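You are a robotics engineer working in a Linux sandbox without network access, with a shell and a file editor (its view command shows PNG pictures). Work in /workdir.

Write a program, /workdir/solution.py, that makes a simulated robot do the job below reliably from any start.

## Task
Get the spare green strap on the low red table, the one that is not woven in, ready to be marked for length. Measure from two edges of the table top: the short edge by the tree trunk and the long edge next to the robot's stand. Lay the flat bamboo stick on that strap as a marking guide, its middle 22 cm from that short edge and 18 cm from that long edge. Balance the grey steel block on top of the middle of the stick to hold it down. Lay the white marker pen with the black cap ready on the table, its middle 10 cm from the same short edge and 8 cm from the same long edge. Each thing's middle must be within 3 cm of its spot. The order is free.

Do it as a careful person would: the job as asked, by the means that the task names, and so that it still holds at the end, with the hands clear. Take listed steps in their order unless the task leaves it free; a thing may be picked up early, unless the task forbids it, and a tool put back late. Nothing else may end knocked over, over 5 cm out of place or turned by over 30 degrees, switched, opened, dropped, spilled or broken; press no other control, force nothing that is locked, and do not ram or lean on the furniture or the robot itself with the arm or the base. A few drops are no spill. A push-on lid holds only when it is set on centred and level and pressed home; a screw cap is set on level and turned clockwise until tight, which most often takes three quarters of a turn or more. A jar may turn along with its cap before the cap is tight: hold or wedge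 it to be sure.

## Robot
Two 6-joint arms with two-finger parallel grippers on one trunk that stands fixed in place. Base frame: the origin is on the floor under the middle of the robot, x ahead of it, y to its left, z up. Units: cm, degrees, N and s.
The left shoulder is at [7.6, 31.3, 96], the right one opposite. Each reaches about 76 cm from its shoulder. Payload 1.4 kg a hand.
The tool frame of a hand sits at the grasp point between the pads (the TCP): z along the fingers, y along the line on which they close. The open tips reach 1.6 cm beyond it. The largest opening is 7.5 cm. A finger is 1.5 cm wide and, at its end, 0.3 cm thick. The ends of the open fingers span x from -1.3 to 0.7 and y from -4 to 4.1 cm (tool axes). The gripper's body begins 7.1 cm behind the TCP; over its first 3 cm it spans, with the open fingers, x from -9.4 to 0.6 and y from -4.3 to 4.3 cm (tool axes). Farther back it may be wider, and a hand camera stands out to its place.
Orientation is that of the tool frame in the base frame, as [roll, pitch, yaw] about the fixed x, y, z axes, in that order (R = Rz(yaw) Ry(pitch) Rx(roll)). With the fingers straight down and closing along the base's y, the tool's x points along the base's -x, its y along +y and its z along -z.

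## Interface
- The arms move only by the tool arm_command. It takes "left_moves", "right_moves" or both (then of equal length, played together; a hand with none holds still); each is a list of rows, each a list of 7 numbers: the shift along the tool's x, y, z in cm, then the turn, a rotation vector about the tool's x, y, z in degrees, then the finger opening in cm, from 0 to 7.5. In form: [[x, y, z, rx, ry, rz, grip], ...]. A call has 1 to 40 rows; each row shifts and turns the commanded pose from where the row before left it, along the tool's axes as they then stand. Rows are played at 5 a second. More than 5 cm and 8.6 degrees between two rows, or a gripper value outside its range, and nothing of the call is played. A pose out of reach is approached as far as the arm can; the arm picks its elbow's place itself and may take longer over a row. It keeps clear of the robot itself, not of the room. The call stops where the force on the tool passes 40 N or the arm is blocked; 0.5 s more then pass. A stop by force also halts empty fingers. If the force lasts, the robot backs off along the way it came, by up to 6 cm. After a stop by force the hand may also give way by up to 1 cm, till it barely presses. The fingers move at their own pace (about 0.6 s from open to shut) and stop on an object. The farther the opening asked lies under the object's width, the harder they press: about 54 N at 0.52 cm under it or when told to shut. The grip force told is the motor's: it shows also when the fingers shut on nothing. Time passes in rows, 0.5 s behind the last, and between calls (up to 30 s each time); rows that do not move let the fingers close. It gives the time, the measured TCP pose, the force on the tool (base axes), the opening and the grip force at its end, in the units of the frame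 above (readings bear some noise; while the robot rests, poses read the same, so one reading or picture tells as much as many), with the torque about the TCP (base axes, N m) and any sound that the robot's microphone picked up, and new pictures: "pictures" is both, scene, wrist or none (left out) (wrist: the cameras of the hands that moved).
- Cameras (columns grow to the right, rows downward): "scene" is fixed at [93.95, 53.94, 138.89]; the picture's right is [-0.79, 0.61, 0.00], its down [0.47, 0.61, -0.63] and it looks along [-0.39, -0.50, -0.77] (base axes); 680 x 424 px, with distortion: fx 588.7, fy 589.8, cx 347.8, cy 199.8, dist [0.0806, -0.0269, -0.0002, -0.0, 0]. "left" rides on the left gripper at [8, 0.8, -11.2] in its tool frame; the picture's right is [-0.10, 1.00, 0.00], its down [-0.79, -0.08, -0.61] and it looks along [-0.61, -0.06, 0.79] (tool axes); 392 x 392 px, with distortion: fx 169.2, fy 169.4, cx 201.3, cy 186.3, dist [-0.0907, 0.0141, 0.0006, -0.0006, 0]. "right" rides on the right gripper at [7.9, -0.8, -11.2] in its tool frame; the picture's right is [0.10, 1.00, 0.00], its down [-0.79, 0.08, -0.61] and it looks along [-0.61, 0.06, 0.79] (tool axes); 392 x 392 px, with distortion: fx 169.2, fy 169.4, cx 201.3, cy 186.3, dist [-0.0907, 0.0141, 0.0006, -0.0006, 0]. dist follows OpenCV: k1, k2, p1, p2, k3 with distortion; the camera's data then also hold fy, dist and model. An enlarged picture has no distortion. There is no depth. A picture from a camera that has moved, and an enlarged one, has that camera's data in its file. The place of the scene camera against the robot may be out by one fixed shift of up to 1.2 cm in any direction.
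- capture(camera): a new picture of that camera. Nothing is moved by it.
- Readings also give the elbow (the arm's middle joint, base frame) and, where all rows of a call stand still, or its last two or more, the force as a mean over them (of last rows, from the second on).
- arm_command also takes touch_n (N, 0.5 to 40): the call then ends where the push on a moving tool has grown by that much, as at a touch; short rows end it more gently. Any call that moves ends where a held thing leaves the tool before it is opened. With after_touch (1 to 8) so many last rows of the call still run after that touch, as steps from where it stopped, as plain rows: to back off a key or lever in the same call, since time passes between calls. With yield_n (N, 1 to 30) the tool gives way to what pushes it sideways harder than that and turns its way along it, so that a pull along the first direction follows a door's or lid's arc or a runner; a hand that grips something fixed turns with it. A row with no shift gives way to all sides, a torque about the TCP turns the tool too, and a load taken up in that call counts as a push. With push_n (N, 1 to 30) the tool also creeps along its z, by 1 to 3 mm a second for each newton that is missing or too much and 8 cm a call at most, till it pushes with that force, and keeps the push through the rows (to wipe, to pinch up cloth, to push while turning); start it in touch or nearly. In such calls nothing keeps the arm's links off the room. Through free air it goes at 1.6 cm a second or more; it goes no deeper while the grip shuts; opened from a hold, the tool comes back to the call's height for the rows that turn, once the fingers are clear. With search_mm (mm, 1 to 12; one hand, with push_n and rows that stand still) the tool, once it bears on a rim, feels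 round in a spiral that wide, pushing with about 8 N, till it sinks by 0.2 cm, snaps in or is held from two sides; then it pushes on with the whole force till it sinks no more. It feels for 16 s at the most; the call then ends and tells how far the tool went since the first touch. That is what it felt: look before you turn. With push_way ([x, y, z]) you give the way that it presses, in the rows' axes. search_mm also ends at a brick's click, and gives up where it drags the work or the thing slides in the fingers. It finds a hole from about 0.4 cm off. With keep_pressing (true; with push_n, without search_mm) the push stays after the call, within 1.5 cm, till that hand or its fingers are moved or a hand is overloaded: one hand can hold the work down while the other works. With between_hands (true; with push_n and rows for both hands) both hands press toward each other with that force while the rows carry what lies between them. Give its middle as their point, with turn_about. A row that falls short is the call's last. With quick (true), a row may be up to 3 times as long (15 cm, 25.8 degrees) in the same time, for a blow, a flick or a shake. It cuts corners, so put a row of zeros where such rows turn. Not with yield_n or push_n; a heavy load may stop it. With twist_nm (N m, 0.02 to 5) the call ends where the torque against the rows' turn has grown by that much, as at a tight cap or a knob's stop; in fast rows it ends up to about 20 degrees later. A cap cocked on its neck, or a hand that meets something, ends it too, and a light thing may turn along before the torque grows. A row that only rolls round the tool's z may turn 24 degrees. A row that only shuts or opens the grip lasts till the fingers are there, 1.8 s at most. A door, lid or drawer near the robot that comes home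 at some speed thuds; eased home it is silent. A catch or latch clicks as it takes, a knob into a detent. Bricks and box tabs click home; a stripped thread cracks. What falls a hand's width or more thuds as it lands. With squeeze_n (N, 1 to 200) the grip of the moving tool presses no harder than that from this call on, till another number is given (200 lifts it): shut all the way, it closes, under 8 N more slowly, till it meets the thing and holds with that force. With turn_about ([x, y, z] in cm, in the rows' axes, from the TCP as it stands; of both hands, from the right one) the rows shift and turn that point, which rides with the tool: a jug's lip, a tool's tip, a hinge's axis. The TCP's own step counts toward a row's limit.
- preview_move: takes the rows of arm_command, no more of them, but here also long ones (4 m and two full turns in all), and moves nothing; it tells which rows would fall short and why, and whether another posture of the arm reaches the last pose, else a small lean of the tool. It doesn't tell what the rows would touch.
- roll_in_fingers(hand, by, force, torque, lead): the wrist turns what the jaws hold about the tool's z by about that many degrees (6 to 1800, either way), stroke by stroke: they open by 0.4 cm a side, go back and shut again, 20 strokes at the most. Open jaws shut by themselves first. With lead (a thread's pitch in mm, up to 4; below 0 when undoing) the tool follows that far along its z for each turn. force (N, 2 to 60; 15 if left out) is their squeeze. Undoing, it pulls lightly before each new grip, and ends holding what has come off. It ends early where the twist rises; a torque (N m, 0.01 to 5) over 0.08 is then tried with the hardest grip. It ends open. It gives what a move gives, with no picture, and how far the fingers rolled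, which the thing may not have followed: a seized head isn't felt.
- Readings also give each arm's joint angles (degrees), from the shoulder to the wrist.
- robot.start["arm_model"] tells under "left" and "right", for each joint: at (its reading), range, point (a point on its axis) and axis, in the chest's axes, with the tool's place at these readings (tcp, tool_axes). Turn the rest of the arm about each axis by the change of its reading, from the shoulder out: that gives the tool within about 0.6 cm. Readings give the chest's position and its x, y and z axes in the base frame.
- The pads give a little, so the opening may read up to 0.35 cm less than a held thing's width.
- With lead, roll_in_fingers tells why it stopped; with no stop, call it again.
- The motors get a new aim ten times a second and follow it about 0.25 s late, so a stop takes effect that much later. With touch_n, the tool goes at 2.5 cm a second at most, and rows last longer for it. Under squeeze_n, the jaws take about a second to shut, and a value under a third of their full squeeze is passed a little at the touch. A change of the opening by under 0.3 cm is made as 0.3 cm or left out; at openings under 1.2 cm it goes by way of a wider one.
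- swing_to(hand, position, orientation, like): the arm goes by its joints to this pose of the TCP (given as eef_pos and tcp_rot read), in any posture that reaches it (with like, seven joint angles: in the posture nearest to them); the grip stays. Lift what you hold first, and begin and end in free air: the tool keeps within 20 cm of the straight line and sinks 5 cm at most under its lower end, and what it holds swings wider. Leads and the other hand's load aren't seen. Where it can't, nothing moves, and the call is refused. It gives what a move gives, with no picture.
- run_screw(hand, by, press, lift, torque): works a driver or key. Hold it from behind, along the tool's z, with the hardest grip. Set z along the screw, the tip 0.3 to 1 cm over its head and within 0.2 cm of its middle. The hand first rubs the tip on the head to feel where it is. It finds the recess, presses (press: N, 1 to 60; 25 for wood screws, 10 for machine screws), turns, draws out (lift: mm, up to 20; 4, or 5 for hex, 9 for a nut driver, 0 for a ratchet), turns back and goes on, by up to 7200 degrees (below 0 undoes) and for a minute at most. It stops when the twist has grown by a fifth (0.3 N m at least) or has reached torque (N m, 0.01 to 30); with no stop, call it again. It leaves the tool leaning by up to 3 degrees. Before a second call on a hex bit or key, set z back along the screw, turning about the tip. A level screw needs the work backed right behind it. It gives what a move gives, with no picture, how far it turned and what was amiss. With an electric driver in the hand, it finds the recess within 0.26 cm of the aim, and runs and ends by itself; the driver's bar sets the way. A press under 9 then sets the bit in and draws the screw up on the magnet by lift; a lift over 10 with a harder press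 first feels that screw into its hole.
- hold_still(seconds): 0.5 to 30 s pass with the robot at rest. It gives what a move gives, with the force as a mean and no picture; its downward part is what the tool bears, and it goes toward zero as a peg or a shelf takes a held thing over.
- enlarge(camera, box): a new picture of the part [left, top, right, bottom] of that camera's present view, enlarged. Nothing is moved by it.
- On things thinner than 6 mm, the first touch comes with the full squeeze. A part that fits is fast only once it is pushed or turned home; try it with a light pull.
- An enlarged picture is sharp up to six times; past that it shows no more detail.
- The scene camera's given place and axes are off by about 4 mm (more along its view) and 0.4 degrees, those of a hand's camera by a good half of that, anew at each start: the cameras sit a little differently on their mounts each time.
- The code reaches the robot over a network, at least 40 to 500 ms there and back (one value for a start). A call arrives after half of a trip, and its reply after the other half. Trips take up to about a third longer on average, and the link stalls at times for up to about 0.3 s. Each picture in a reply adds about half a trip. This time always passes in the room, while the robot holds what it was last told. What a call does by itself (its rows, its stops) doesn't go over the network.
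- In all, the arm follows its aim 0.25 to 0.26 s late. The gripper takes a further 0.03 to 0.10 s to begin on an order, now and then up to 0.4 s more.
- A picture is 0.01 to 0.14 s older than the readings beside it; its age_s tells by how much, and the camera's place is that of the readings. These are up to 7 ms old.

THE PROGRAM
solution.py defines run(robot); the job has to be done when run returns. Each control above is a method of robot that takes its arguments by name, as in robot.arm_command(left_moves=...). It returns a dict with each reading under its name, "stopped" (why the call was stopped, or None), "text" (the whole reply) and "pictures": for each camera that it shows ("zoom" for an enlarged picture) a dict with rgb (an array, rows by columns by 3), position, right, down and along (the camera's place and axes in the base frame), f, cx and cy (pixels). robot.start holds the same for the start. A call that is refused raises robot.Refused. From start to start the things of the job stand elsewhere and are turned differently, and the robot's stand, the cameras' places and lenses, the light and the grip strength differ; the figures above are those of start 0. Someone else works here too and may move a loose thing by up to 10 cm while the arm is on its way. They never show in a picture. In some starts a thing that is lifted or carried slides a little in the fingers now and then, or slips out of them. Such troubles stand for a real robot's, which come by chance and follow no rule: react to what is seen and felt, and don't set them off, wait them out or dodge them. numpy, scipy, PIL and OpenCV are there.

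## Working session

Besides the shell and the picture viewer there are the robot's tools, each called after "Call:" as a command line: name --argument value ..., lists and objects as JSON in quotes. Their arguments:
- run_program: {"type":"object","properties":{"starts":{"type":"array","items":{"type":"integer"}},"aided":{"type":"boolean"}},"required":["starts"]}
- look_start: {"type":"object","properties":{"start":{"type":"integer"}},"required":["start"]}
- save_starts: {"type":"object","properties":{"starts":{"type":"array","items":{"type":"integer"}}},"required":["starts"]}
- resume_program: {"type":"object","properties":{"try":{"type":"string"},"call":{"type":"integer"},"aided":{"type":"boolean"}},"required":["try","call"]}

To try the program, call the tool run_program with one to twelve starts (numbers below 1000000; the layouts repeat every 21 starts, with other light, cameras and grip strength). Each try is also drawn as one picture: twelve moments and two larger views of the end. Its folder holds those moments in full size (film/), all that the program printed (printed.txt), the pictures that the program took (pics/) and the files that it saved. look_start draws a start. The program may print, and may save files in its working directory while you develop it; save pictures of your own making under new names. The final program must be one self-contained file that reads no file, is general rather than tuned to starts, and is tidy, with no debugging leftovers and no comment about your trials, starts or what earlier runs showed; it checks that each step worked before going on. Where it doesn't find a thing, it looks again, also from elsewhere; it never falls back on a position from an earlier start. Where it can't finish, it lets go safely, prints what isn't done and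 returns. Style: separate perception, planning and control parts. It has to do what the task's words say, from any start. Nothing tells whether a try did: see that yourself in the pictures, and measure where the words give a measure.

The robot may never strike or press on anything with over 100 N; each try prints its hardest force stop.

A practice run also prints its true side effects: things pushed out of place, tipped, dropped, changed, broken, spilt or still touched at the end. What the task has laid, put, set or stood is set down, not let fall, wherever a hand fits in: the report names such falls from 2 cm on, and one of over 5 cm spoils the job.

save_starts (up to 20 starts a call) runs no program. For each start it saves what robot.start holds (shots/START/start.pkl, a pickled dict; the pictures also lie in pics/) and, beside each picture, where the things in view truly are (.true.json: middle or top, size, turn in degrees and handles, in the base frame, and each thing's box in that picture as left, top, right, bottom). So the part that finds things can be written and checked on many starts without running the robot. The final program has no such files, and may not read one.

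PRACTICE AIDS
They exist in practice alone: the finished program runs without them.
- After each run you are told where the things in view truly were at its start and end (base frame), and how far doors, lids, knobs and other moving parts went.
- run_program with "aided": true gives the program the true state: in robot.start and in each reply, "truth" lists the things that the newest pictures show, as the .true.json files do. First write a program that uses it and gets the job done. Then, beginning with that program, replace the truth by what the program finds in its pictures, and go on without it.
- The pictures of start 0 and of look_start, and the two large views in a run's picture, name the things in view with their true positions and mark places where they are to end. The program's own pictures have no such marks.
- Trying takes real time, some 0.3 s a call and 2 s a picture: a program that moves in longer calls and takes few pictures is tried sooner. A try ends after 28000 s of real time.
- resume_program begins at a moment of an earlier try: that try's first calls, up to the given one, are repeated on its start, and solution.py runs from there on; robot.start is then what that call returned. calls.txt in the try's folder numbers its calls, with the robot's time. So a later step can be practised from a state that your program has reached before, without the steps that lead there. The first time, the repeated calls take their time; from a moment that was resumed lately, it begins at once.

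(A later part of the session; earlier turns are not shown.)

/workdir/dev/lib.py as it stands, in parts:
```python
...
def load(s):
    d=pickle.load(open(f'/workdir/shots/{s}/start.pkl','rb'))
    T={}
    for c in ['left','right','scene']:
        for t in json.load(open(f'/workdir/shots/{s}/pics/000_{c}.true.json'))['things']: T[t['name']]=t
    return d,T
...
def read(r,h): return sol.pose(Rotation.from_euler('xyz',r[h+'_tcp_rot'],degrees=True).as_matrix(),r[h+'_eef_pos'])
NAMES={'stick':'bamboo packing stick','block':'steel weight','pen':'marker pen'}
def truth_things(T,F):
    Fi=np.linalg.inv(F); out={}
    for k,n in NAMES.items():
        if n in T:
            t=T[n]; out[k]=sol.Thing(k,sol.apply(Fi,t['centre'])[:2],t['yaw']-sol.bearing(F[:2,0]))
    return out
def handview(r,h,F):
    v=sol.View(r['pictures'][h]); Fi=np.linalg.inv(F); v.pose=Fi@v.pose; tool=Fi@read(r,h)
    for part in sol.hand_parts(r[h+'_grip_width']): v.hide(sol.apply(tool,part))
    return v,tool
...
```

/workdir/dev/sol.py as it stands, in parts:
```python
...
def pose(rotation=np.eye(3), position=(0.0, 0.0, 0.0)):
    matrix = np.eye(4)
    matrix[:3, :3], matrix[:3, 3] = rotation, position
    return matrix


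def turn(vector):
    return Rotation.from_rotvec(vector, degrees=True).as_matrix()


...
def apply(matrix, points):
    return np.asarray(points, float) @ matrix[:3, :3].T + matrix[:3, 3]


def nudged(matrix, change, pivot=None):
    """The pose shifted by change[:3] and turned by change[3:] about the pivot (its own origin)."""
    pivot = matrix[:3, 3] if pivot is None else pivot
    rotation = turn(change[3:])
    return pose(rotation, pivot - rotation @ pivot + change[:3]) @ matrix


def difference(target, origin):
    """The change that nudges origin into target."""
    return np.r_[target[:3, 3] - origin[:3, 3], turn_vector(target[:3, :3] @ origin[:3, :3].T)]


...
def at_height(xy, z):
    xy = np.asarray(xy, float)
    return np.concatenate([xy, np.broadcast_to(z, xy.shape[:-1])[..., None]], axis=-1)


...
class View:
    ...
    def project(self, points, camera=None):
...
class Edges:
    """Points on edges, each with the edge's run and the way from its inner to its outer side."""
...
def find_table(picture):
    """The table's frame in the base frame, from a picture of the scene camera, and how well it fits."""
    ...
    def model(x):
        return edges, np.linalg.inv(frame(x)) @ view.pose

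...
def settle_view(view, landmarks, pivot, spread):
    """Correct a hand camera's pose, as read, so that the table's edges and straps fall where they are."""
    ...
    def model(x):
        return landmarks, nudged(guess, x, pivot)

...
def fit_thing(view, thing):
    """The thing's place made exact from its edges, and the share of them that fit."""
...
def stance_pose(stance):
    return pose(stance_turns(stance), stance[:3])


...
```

View /workdir/runs/007_start2/film.png

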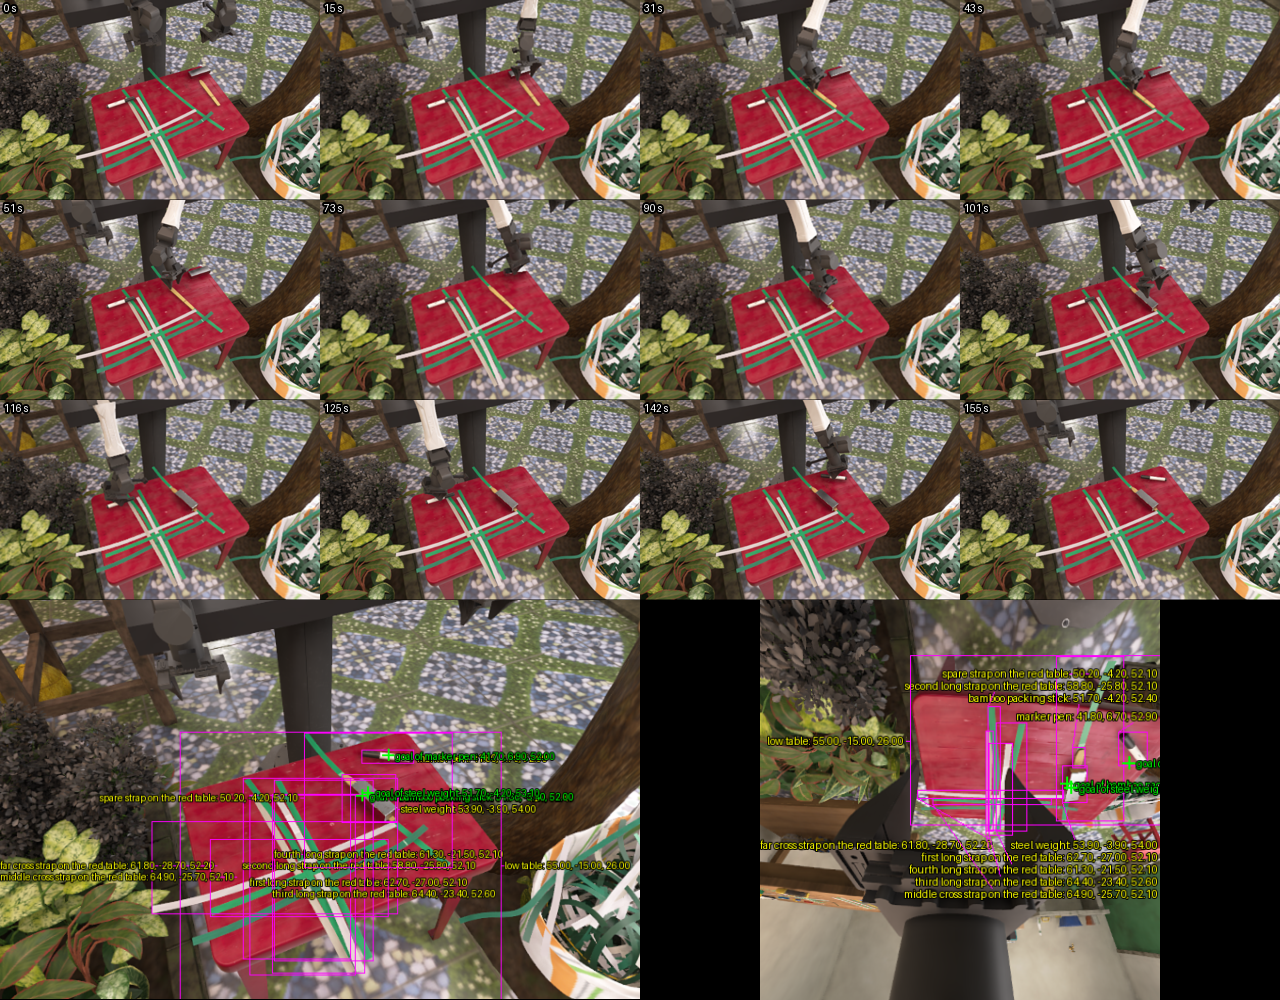

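```bash
cd /workdir/runs/007_start2; ls pics film; cat printed.txt | head -20; cut -c1-200 calls.txt | head -60
```

```text
film:
00_0s.png
01_15s.png
02_31s.png
03_43s.png
04_51s.png
05_73s.png
06_90s.png
07_101s.png
08_116s.png
09_125s.png
10_142s.png
11_155s.png

pics:
000_left.json
000_left.png
000_right.json
000_right.png
000_scene.json
000_scene.png
004_left.json
004_left.png
005_right.json
005_right.png
006_scene.json
006_scene.png
010_left.json
010_left.png
012_left.json
012_left.png
016_left.json
016_left.png
018_left.json
018_left.png
019_scene.json
019_scene.png
025_left.json
025_left.png
032_left.json
032_left.png
035_scene.json
035_scene.png
037_scene.json
037_scene.png
040_left.json
040_left.png
041_scene.json
041_scene.png
045_right.json
045_right.png
047_right.json
047_right.png
051_right.json
051_right.png
058_right.json
058_right.png
059_scene.json
059_scene.png
064_right.json
064_right.png
069_right.json
069_right.png
071_scene.json
071_scene.png
073_scene.json
073_scene.png
076_right.json
076_right.png
077_scene.json
077_scene.png
079_scene.json
079_scene.png
080_right.json
080_right.png
081_zoom.json
081_zoom.png
084_right.json
084_right.png
086_right.json
086_right.png
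090_right.json
090_right.png
095_right.json
095_right.png
096_scene.json
096_scene.png
101_right.json
101_right.png
105_right.json
105_right.png
108_scene.json
108_scene.png
110_scene.json
110_scene.png
113_right.json
113_right.png
114_scene.json
114_scene.png
1 3.0 s arm_command
2 5.2 s arm_command
3 5.5 s capture
4 6.7 s capture
5 9.3 s capture
6 11.9 s arm_command
7 14.5 s arm_command
8 14.8 s capture
9 17.2 s arm_command
10 17.5 s capture
11 20.4 s arm_command
12 21.5 s arm_command
13 21.8 s capture
14 24.5 s arm_command
15 24.8 s capture
16 26.1 s capture
17 29.2 s arm_command
18 30.2 s arm_command
19 31.2 s arm_command
20 32.2 s arm_command
21 32.5 s capture
22 34.5 s arm_command
23 36.3 s arm_command
24 37.3 s arm_command
25 38.5 s arm_command
26 40.1 s arm_command
27 40.3 s capture
28 42.9 s arm_command
29 43.1 s capture
30 44.9 s arm_command
31 45.1 s capture
32 47.2 s arm_command
33 49.3 s arm_command
34 49.6 s capture
35 50.9 s capture
36 55.9 s arm_command
37 60.7 s arm_command
38 61.0 s capture
39 63.5 s arm_command
40 63.8 s capture
41 66.1 s arm_command
42 68.1 s arm_command
43 68.4 s capture
44 70.9 s arm_command
45 72.7 s arm_command
46 74.5 s arm_command
47 76.1 s arm_command
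48 77.1 s arm_command
49 77.4 s capture
50 78.6 s capture
51 82.7 s arm_command
52 84.4 s arm_command
53 85.4 s arm_command
54 85.7 s capture
55 87.6 s arm_command
56 88.6 s arm_command
57 90.2 s arm_command
58 90.5 s capture
59 92.5 s arm_command
60 92.8 s capture
```

```bash
cd /workdir/runs/007_start2/pics; python3 -c "
import cv2,numpy as np
n=['012_left','016_left','025_left','032_left','040_left','045_right','047_right','051_right','058_right','064_right','069_right','076_right']
im=[cv2.putText(cv2.imread(a+'.png'),a,(5,385),0,0.6,(0,255,255),2) for a in n]
cv2.imwrite('/tmp/m.png',np.vstack([np.hstack(im[i:i+4]) for i in range(0,12,4)]))
"
```

```text
(no output)
```

View /tmp/m.png

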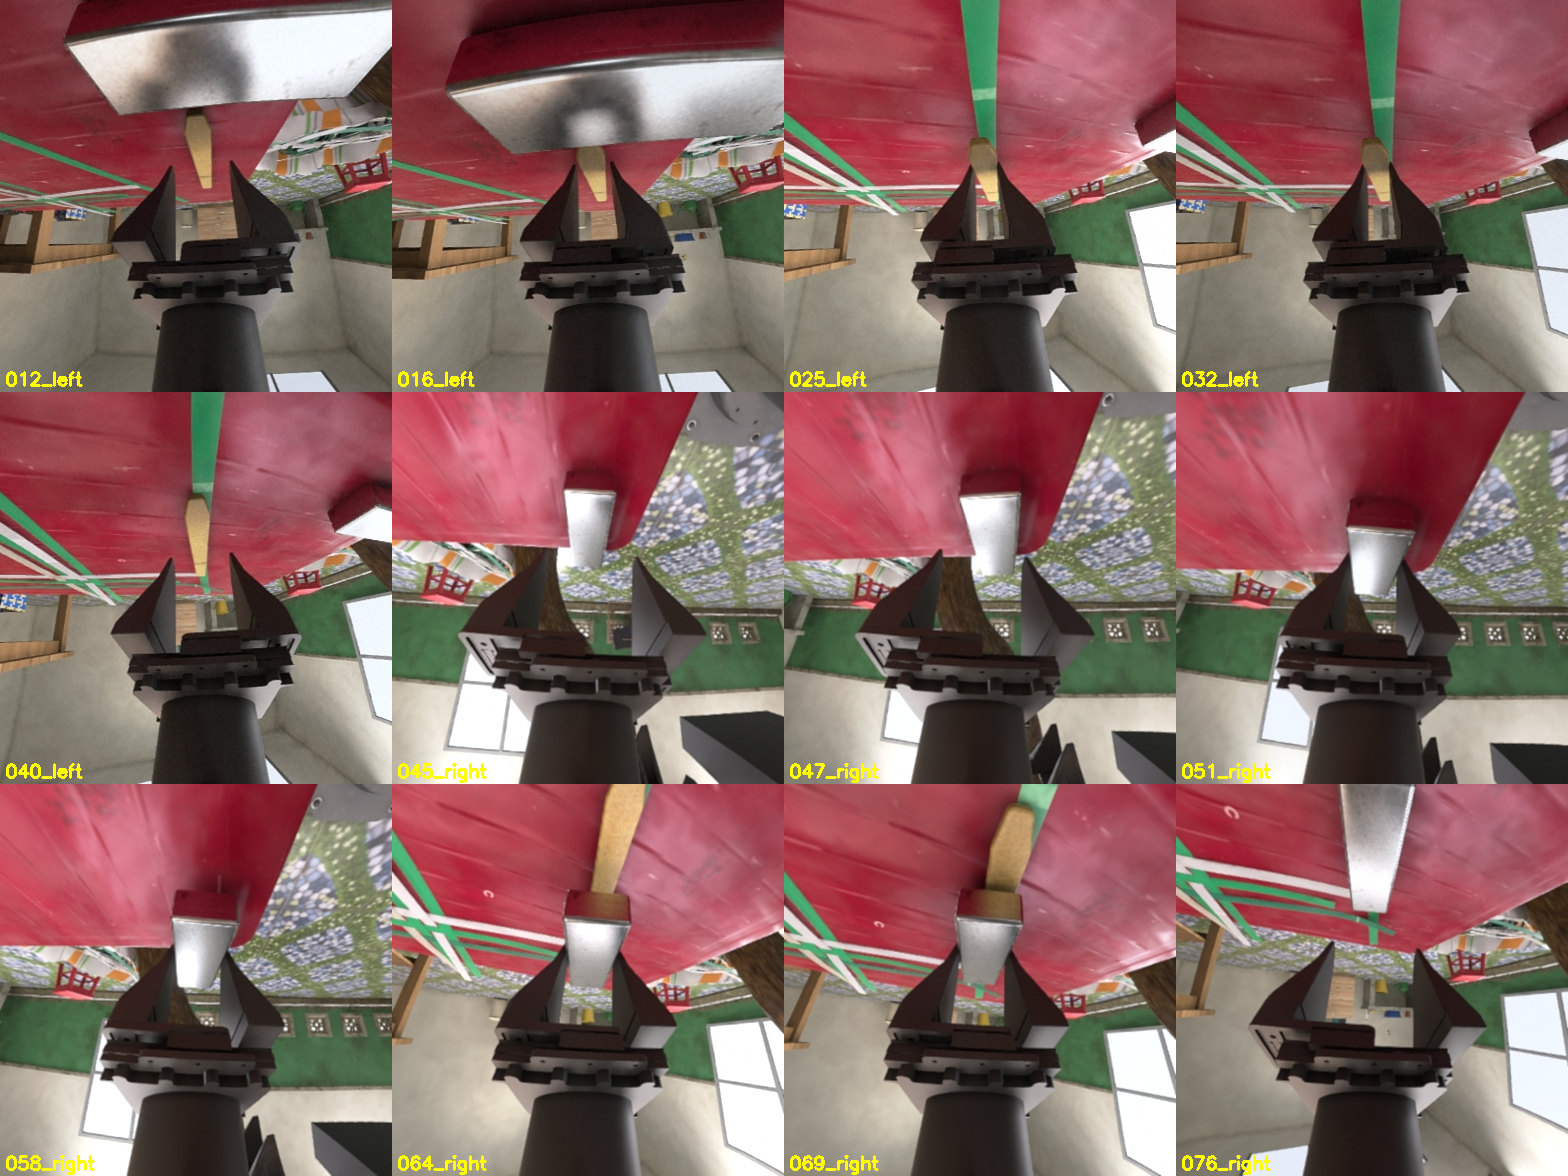

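```bash
cd /workdir/dev; cat lib.py t_plan.py; python3 -c "
import pickle,numpy as np
s=pickle.load(open('../shots/2/start.pkl','rb'))
print([k for k in s])
m=s['arm_model']; print(m.keys()); 
import pprint; pprint.pprint(m['right'],width=200,compact=True)
L=pickle.load(open('../runs/006_start3/log.pkl','rb')); print(type(L),len(L)); 
x=L[1] if isinstance(L,list) else L
print(type(x), x.keys() if isinstance(x,dict) else [type(y) for y in x])
"
```

```text
import pickle, json, numpy as np, cv2
np.set_printoptions(precision=2,suppress=True,linewidth=200)
def load(s):
    d=pickle.load(open(f'/workdir/shots/{s}/start.pkl','rb'))
    T={}
    for c in ['left','right','scene']:
        for t in json.load(open(f'/workdir/shots/{s}/pics/000_{c}.true.json'))['things']: T[t['name']]=t
    return d,T
def proj(p,X):
    R=np.array([p['right'],p['down'],p['along']]); c=(X-p['position'])@R.T
    x=c[...,0]/c[...,2]; y=c[...,1]/c[...,2]
    k=p.get('dist',np.zeros(5)); r2=x*x+y*y; g=1+k[0]*r2+k[1]*r2*r2
    xd=x*g+2*k[2]*x*y+k[3]*(r2+2*x*x); yd=y*g+k[2]*(r2+2*y*y)+2*k[3]*x*y
    return np.stack([p['f']*xd+p['cx'],p.get('fy',p['f'])*yd+p['cy']],-1)
def grid(ims,n):
    while len(ims)%n: ims=ims+[np.zeros_like(ims[0])]
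    return np.vstack([np.hstack(ims[i:i+n]) for i in range(0,len(ims),n)])
import sol
from scipy.spatial.transform import Rotation
def read(r,h): return sol.pose(Rotation.from_euler('xyz',r[h+'_tcp_rot'],degrees=True).as_matrix(),r[h+'_eef_pos'])
NAMES={'stick':'bamboo packing stick','block':'steel weight','pen':'marker pen'}
def truth_things(T,F):
    Fi=np.linalg.inv(F); out={}
    for k,n in NAMES.items():
        if n in T:
            t=T[n]; out[k]=sol.Thing(k,sol.apply(Fi,t['centre'])[:2],t['yaw']-sol.bearing(F[:2,0]))
    return out
def handview(r,h,F):
    v=sol.View(r['pictures'][h]); Fi=np.linalg.inv(F); v.pose=Fi@v.pose; tool=Fi@read(r,h)
    for part in sol.hand_parts(r[h+'_grip_width']): v.hide(sol.apply(tool,part))
    return v,tool
def draw(v,edges,extra=()):
    im=v.rgb[:,:,::-1].copy(); im[v.clear==0]=im[v.clear==0]*0.7+np.array([70,0,0])
    for p in v.project(edges.points):
        if abs(p).max()<1e4: cv2.circle(im,tuple(np.rint(p).astype(int)),0,(255,255,0),-1)
    for t in extra:
        P=v.project(t.corners()[[1,3,7,5]]); cv2.polylines(im,[np.rint(P*8).astype(np.int32)],True,(255,0,0),1,cv2.LINE_AA,3)
    return im
from lib import *; import time
from dataclasses import replace
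L=pickle.load(open(f'/workdir/runs/006_start29/log.pkl','rb')); st=L[0][3]; T={t['name']:t for t in st['truth']}
tt=T['red table top']; F=sol.pose(sol.turn([0,0,tt['yaw']-90]),tt['top']); things=truth_things(T,F)
none=sol.Edges(*[np.zeros((0,3))]*3); views=[]
for tag,h,B,r in L[1:3]:
    v,tool=handview(r,h,F); sol.settle_view(v,none,tool[:3,3],np.array([1,1,1,3.5,3.5,3.5])); views.append(v)
(red,green),seen=sol.Plan.merge(views,['red','green'],0.1)
straps=(1-red)*seen*(sol.inside_table(sol.Plan.xy)>0.7)
for t in things.values(): straps*=t.distance(sol.Plan.xy)>1+2*sol.SIZE[t.name][2]*.5
im=np.dstack([straps,green,red*.5])*255
c=np.rint((sol.STICK_SPOT-sol.Plan.xy[0,0])/.2).astype(int); im[c[0]-1:c[0]+2,c[1]-1:c[1]+2]=(0,0,255)
cv2.imwrite('w.png',cv2.resize(im,None,fx=2,fy=2)); np.save('straps.npy',straps)
for s in range(21):
    d,T=load(s); tt=T['red table top']; F=sol.pose(sol.turn([0,0,tt['yaw']-90]),tt['top']); things=truth_things(T,F)
    P=sol.Planner(F,straps); out=[]; t0=time.time()
    for k in range(8):
        m=sol.next_move(P,things,21.,sol.STICK_SPOT)
        if m is None: out.append('NONE'); break
        sp=[float(sol.spare_reach(F,m.hand,g.stance(t))) for g,t in ((m.take,m.thing),(m.give,m.goal))]
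        h=sol.height_to_clear(m,[t for t in things.values() if t.name!=m.thing.name])
        out.append(f"{m.hand[0].upper()}{m.thing.name[0]} o{m.take.offset:.0f} t{m.take.tilt:.0f} l{m.take.lean:.0f} h{m.take.heading:.0f}>{m.give.heading:.0f} @{m.goal.xy[0]:.0f},{m.goal.xy[1]:.0f} s{sp[0]:.1f},{sp[1]:.1f} c{h:.0f}")
        things[m.thing.name]=m.goal
        if np.linalg.norm(things['pen'].xy-sol.PEN_SPOT)<.1: break
    print(s,' | '.join(out),round(time.time()-t0))
['stopped', 'text', 'time_s', 'left_eef_pos', 'left_tcp_rot', 'left_ft_force', 'left_wrist_torque', 'left_grip_width', 'left_grip_force', 'left_joint angles', 'left_elbow', 'right_eef_pos', 'right_tcp_rot', 'right_ft_force', 'right_wrist_torque', 'right_grip_width', 'right_grip_force', 'right_joint angles', 'right_elbow', 'chest position', 'chest axes', 'pictures', 'arm_model']
dict_keys(['left', 'right'])
{'at': [19.34, 35.08, 0.0, 112.44, 32.09, 90.27, 19.26],
 'axis': [[0.0, 0.0, 1.0], [-0.3311, 0.9436, 0.0], [0.0, 0.0, 0.0], [-0.3311, 0.9436, 0.0], [-0.3311, 0.9436, 0.0], [-0.9436, -0.3311, -0.0069], [0.0081, -0.0022, -1.0]],
 'point': [[6.0, -30.0, -4.09], [7.89, -29.34, 0.0], [7.89, -29.34, 0.0], [22.2, -24.31, 21.61], [39.39, -18.28, 4.16], [43.17, -16.96, -3.21], [39.47, -18.27, -6.77]],
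 'range': [[-148.0, 173.0], [-88.0, 118.0], [0.0, 0.0], [2.0, 175.0], [-88.0, 88.0], [2.0, 178.0], [-118.0, 118.0]],
 'slides': [False, False, False, False, False, False, False],
 'tcp': [35.18, -18.31, -19.91],
 'tool_axes': [[-1.0, -0.0014, -0.0081], [-0.0014, 1.0, -0.0022], [0.0081, -0.0022, -1.0]]}
<class 'list'> 24
<class 'tuple'> [<class 'str'>, <class 'str'>, <class 'numpy.ndarray'>, <class 'dict'>]
```

```bash
cd /workdir/dev; python3 -c "
from lib import *
import pickle,json
for s in range(21):
    T={t['name']:t for t in json.load(open(f'../shots/{s}/pics/000_scene.true.json'))} if 0 else None
" ; ls ../shots/2 ../shots/2/pics; head -c 600 ../shots/2/pics/*scene.true.json
```

```text
../shots/2:
pics
start.pkl

../shots/2/pics:
000_left.json
000_left.png
000_left.true.json
000_right.json
000_right.png
000_right.true.json
000_scene.json
000_scene.png
000_scene.true.json
{"time_s": 0.0, "things": [{"name": "bamboo packing stick", "centre": [53.2, 9.2, 52.3], "size": [18.0, 2.2, 0.7], "yaw": -180.0, "tilt": 0, "foot_top_z": [52.0, 52.7], "box": [422, 169, 468, 226]}, {"name": "red table top", "top": [55.0, -15.0, 52.0], "size": [56.0, 38.0], "yaw": 88.0}, {"name": "steel weight", "centre": [39.6, 11.3, 53.2], "size": [12.0, 4.0, 2.5], "yaw": 90.0, "tilt": 0, "foot_top_z": [52.0, 54.5], "box": [399, 139, 448, 169]}, {"name": "marker pen", "centre": [42.4, -32.9, 53.0], "size": [13.5, 2.0, 1.8], "yaw": 90.0, "tilt": 1, "foot_top_z": [52.0, 54.0], "box": [226, 204
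```

```bash
cd /workdir/dev; cat > t_stiff.py <<'E'
from lib import *
from sol import *
def jac(model,r,h):
    chest=pose(np.array(r['chest axes']).T,r['chest position']); tcp=np.array(r[h+'_eef_pos']); J=[]; C=chest
    for ax,p,at,q in zip(model['axis'],model['point'],model['at'],r[h+'_joint angles']):
        a=C[:3,:3]@ax; pt=apply(C,p); J.append(np.r_[np.cross(a,tcp-pt),a]); C=nudged(C,np.r_[0,0,0,a*(q-at)],pt)
    return np.array(J).T[:,[0,1,3,4,5,6]]
X=[];Y=[]
for s in (3,29,14):
    L=pickle.load(open(f'../runs/006_start{s}/log.pkl','rb')); st=L[0][3]
    for tag,h,B,r in L[1:]:
        if h+'_eef_pos' not in r: continue
        J=jac(st['arm_model'][h],r,h); d=difference(read(r,h),B); d[3:]=np.radians(d[3:])
        dq=np.linalg.solve(J,d); tau=J.T@np.r_[np.array(r[h+'_ft_force'])/100,r[h+'_wrist_torque']]
        X.append(dq);Y.append(tau)
        if s==3: print(tag,h,np.degrees(dq),tau)
X=np.array(X);Y=np.array(Y); ok=np.abs(X).max(1)<0.06
print(ok.sum(),(X[ok]*Y[ok]).sum(0)/(X[ok]**2).sum(0))
E
python3 t_stiff.py
python3 - <<'E'
import sys; sys.path.insert(0,'/workdir/dev')
from lib import *
for s in range(21):
    d,T=load(s); tt=T['red table top']; F=sol.pose(sol.turn([0,0,tt['yaw']-90]),tt['top']); th=truth_things(T,F)
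    print(s,tt['top'][:2],*[f"{k}{t.xy.round(0)} {T[NAMES[k]]['foot_top_z'][0]-52:.1f} t{T[NAMES[k]]['tilt']}" for k,t in th.items()])
E
```

```text
s left [-0.21 -0.77  0.49 -0.2  -0.5  -0.55] [ 0.49  1.47  2.96  2.51 -0.17 -0.25]
s right [ 0.18 -0.55  0.37 -0.05  0.29  0.08] [ 0.14  0.67  2.13  1.47 -0.06  0.11]
s2 right [-0.23 -0.76  1.07 -0.57 -0.4  -0.33] [-0.64  2.08  3.51  2.74  0.23 -0.12]
s2 left [ 0.26 -0.91  0.63 -0.32  0.35  0.18] [ 0.85  1.96  3.26  3.07 -0.1  -0.21]
park right [ 0.08  0.7   0.05 -0.41  0.32  0.26] [ 0.06 -0.29 -1.66 -1.08 -0.02  0.01]
stick left [-0.15 -0.72 -0.08 -0.23 -0.21 -0.01] [-0.09 -0.93 -0.74 -0.28  0.02 -0.02]
stick left [-0.01 -0.74  0.74 -0.04 -0.23 -0.02] [-0.34  0.01  1.44  0.91  0.19 -0.19]
stick left [-0.08 -0.55  0.59  0.22 -0.16 -0.08] [-0.3  -0.11  1.62  0.99  0.24 -0.17]
stick left [-0.13  1.09 -0.5  -0.52 -0.25 -0.09] [ 0.26  0.06 -1.58 -1.03 -0.23  0.17]
block left [-0.09 -0.76  0.43 -0.5   0.26  0.31] [-0.3  -1.11 -1.75 -1.56  0.15 -0.14]
block left [-0.02 -1.21  0.71 -0.46  0.26  0.31] [-0.33 -0.58  0.01  0.33  0.09  0.06]
block left [-0.08  0.55  1.36 -0.92  0.29  0.17] [-0.33  0.74 -0.26 -0.79  0.18 -0.13]
goal left [ 0.25 -0.97  0.69 -0.27 -0.25 -0.09] [ 0.23  1.42  2.97  2.71 -0.08 -0.08]
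park left [-0.04  0.11  0.44 -0.78  0.09  0.17] [ 0.01 -0.32 -0.97 -0.59  0.06  0.01]
goal right [-0.14 -1.17  1.17 -1.02  0.33  0.51] [-0.16  0.65  2.38  1.61  0.03  0.05]
goal right [-0.12 -1.15  1.27 -0.24  0.29  0.51] [-0.02  0.05  1.47  1.15  0.01  0.03]
block right [-0.38  0.86 -0.18 -0.04  0.15  0.1 ] [-0.34  0.02 -1.79 -1.4   0.25 -0.17]
pen right [ 0.13  0.79 -0.18 -0.09 -0.29 -0.66] [ 0.17  0.39 -0.88 -0.66 -0.12  0.01]
pen right [-0.25 -0.83  0.83 -0.87 -0.4  -0.62] [-0.29  0.03  1.13  0.7   0.1  -0.18]
pen right [-0.11 -0.67  0.72 -0.35 -0.4  -0.58] [-0.06 -0.34  0.56  0.39  0.03 -0.09]
pen right [ 0.25  0.86  0.33 -0.39  0.08  0.35] [ 0.03  1.14  0.83  0.29 -0.08  0.08]
pen right [ 0.16 -0.54  0.13 -0.14  0.36  0.15] [ 0.28  0.03  0.88  0.57 -0.11  0.14]
park right [-0.02  0.45  0.14 -0.52 -0.34 -0.81] [ 0.21 -0.01 -0.19 -0.22 -0.19 -0.05]
69 [ 52.96 -18.79  58.24 -13.19  -3.27   7.98]
0 [55.0, -10.0] stick[ 8. 26.] 0.0 t0 block[-8. 16.] 0.0 t0 pen[-17. -21.] 0.0 t0
1 [55.0, -15.0] stick[10. 27.] 0.0 t0 block[-6. 16.] 0.0 t0 pen[-17. -20.] 0.0 t0
2 [55.0, -15.0] stick[-3. 24.] 0.0 t0 block[-16.  26.] 0.0 t0 pen[-12. -18.] 0.0 t1
3 [60.0, -20.0] stick[-12.  24.] 0.0 t0 block[-14.   9.] 0.0 t0 pen[-19. -12.] 0.0 t1
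4 [60.0, -15.0] stick[-8. 28.] 0.0 t0 block[-19.  15.] 0.0 t0 pen[-14. -24.] 0.0 t0
5 [55.0, -10.0] stick[10. 24.] 0.0 t0 block[-11.  11.] 0.0 t0 pen[ -2. -22.] 0.0 t0
6 [55.0, -20.0] stick[ 1. 25.] 0.0 t0 block[-18.  18.] 0.0 t0 pen[-19. -22.] 0.0 t0
7 [50.0, -10.0] stick[-4. 22.] 0.0 t0 block[-16.   7.] 0.0 t0 pen[ -5. -25.] 0.0 t0
8 [55.0, -5.0] stick[ 9. 21.] 0.0 t0 block[-17.  20.] 0.0 t0 pen[  1. -21.] 0.0 t0
9 [50.0, -10.0] stick[-9. 25.] 0.0 t0 block[-14.  13.] 0.0 t0 pen[-15. -23.] 0.0 t0
10 [55.0, -20.0] stick[ 4. 24.] 0.0 t0 block[-12.  12.] 0.0 t0 pen[-19. -19.] 0.0 t0
11 [55.0, -10.0] stick[ 7. 24.] 0.0 t0 block[-8.  5.] 0.0 t0 pen[-14. -22.] 0.0 t0
12 [55.0, -15.0] stick[-4. 25.] 0.0 t0 block[-17.  23.] 0.0 t0 pen[-12. -22.] 0.0 t0
13 [55.0, -15.0] stick[-14.  29.] 0.0 t0 block[-10.  13.] 0.0 t0 pen[  1. -23.] 0.0 t0
14 [60.0, -10.0] stick[ 7. 27.] 0.0 t0 block[-8. 13.] 0.0 t0 pen[ -1. -26.] 0.0 t0
15 [55.0, -20.0] stick[ 5. 25.] 0.0 t0 block[-16.  19.] 0.0 t0 pen[-10. -19.] 0.0 t1
16 [50.0, -15.0] stick[ 5. 29.] 0.0 t0 block[-14.  12.] 0.0 t0 pen[-17. -26.] 0.0 t0
17 [50.0, -10.0] stick[14. 26.] 0.0 t0 block[-15.  11.] 0.0 t0 pen[-16. -18.] 0.0 t0
18 [55.0, -15.0] stick[10. 26.] 0.0 t0 block[-11.  26.] 0.0 t0 pen[-16. -17.] 0.0 t1
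19 [50.0, -20.0] stick[ 7. 29.] 0.0 t0 block[-17.  20.] 0.0 t0 pen[ -5. -19.] 0.0 t0
20 [60.0, -15.0] stick[ 2. 27.] 0.0 t0 block[-10.   3.] 0.0 t0 pen[ -5. -24.] 0.0 t0
```

```bash
cd /workdir/dev; cat > t_stiff2.py <<'E'
from lib import *
from sol import *
from scipy.optimize import least_squares
d,T=load(2); F,_=find_table(d['pictures']['scene']); m=d['arm_model']['right']; chest=pose(np.array(d['chest axes']).T,d['chest position'])
def fk(q):
    q=np.insert(q,2,0); C=chest; L=[]
    for ax,p,at,a in zip(m['axis'],m['point'],m['at'],q):
        ax=C[:3,:3]@ax; pt=apply(C,p); L.append((ax,pt)); C=nudged(C,np.r_[0,0,0,ax*(a-at)],pt)
    return C@pose(np.array(m['tool_axes']).T,m['tcp']),[L[i] for i in (0,1,3,4,5,6)]
def ik(s): return least_squares(lambda q:difference(F@stance_pose(s),fk(q)[0]),np.delete(m['at'],2)).x
S=[([-12.53,30.42,11.87,87.05,38.42,-8.23],[-3.43,-4.57,-6.31,-0.03,-9.59,5.78]),([-0.35,12.61,8.54,21.72,38.45,-2.13],[-4.49,-2.81,-4.41,1.13,-9.9,-1.21]),([0.5,12.03,11.16,23.32,39.21,-1.31],[-4.12,-2.12,-4.23,0.48,-9.78,-1.13]),([-0.51,14.27,12.67,24.51,38.42,-8.23],[-4.57,-2.5,-5.32,2.7,-10.16,-0.5])]
for a,l in S:
    a=np.array(a); qa,qr=ik(a),ik(a+l); t,L=fk(qr)
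    tau=np.array([ax@np.cross(t[:3,3]-p,[0,0,-9.2])/100 for ax,p in L])
    print(qr,qr-qa,tau,tau/np.radians(qr-qa))
E
python3 t_stiff2.py
```

```text
[ 47.9   85.07  62.12   7.9   74.81 -34.48] [0.1  5.47 0.54 5.   1.55 0.28] [0.   4.74 2.32 0.63 0.16 0.02] [  0.    49.59 244.86   7.25   6.03   3.54]
[30.49 83.31 71.93 -3.06 97.44  6.84] [-0.21  3.02  1.85  5.01 -0.94 -0.43] [ 0.    4.53  2.12  0.67 -0.13  0.02] [-0.   85.91 65.5   7.71  8.11 -3.2 ]
[29.48 79.15 73.31 -1.45 95.82  5.43] [ 0.3   3.34  0.16  6.37 -0.08  0.22] [ 0.    4.63  2.25  0.72 -0.1   0.02] [  0.    79.58 816.8    6.46  75.84   4.57]
[ 34.1   79.16  71.82   1.82 101.79   3.72] [ 0.23  4.19  1.59  4.17 -1.58 -0.16] [ 0.    4.6   2.22  0.64 -0.26  0.06] [  0.    62.95  79.87   8.79   9.28 -22.66]
```

```bash
cd /workdir/dev; cat > t_stick.py <<'E'
from lib import *
from sol import *
out=[]
for s in (3,29,14):
    L=pickle.load(open(f'../runs/006_start{s}/log.pkl','rb')); st=L[0][3]; T={t['name']:t for t in st['truth']}
    tt=T['red table top']; F=pose(turn([0,0,tt['yaw']-90]),tt['top']); th=truth_things(T,F)['stick']
    for tag,h,B,r in [L[1],L[6]]:
        v,tool=handview(r,h,F); settle_view(v,Edges(*[np.zeros((0,3))]*3),tool[:3,3],np.array([1,1,1,3.5,3.5,3.5]))
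        t,q=fit_thing(v,th)
        g=np.stack(np.meshgrid(np.arange(-11,11,.025),np.arange(-2,2,.025)),-1)
        P=v.project(apply(t.frame,at_height(g,0.5))).astype(np.float32)
        im=cv2.remap(v.rgb[:,:,::-1],P,None,cv2.INTER_CUBIC)
        im[::40,::4]=255; im[::4,::40]=255
        out.append(im)
cv2.imwrite('/tmp/m.png',np.vstack(out))
E
python3 t_stick.py
```

```text
(no output)
```

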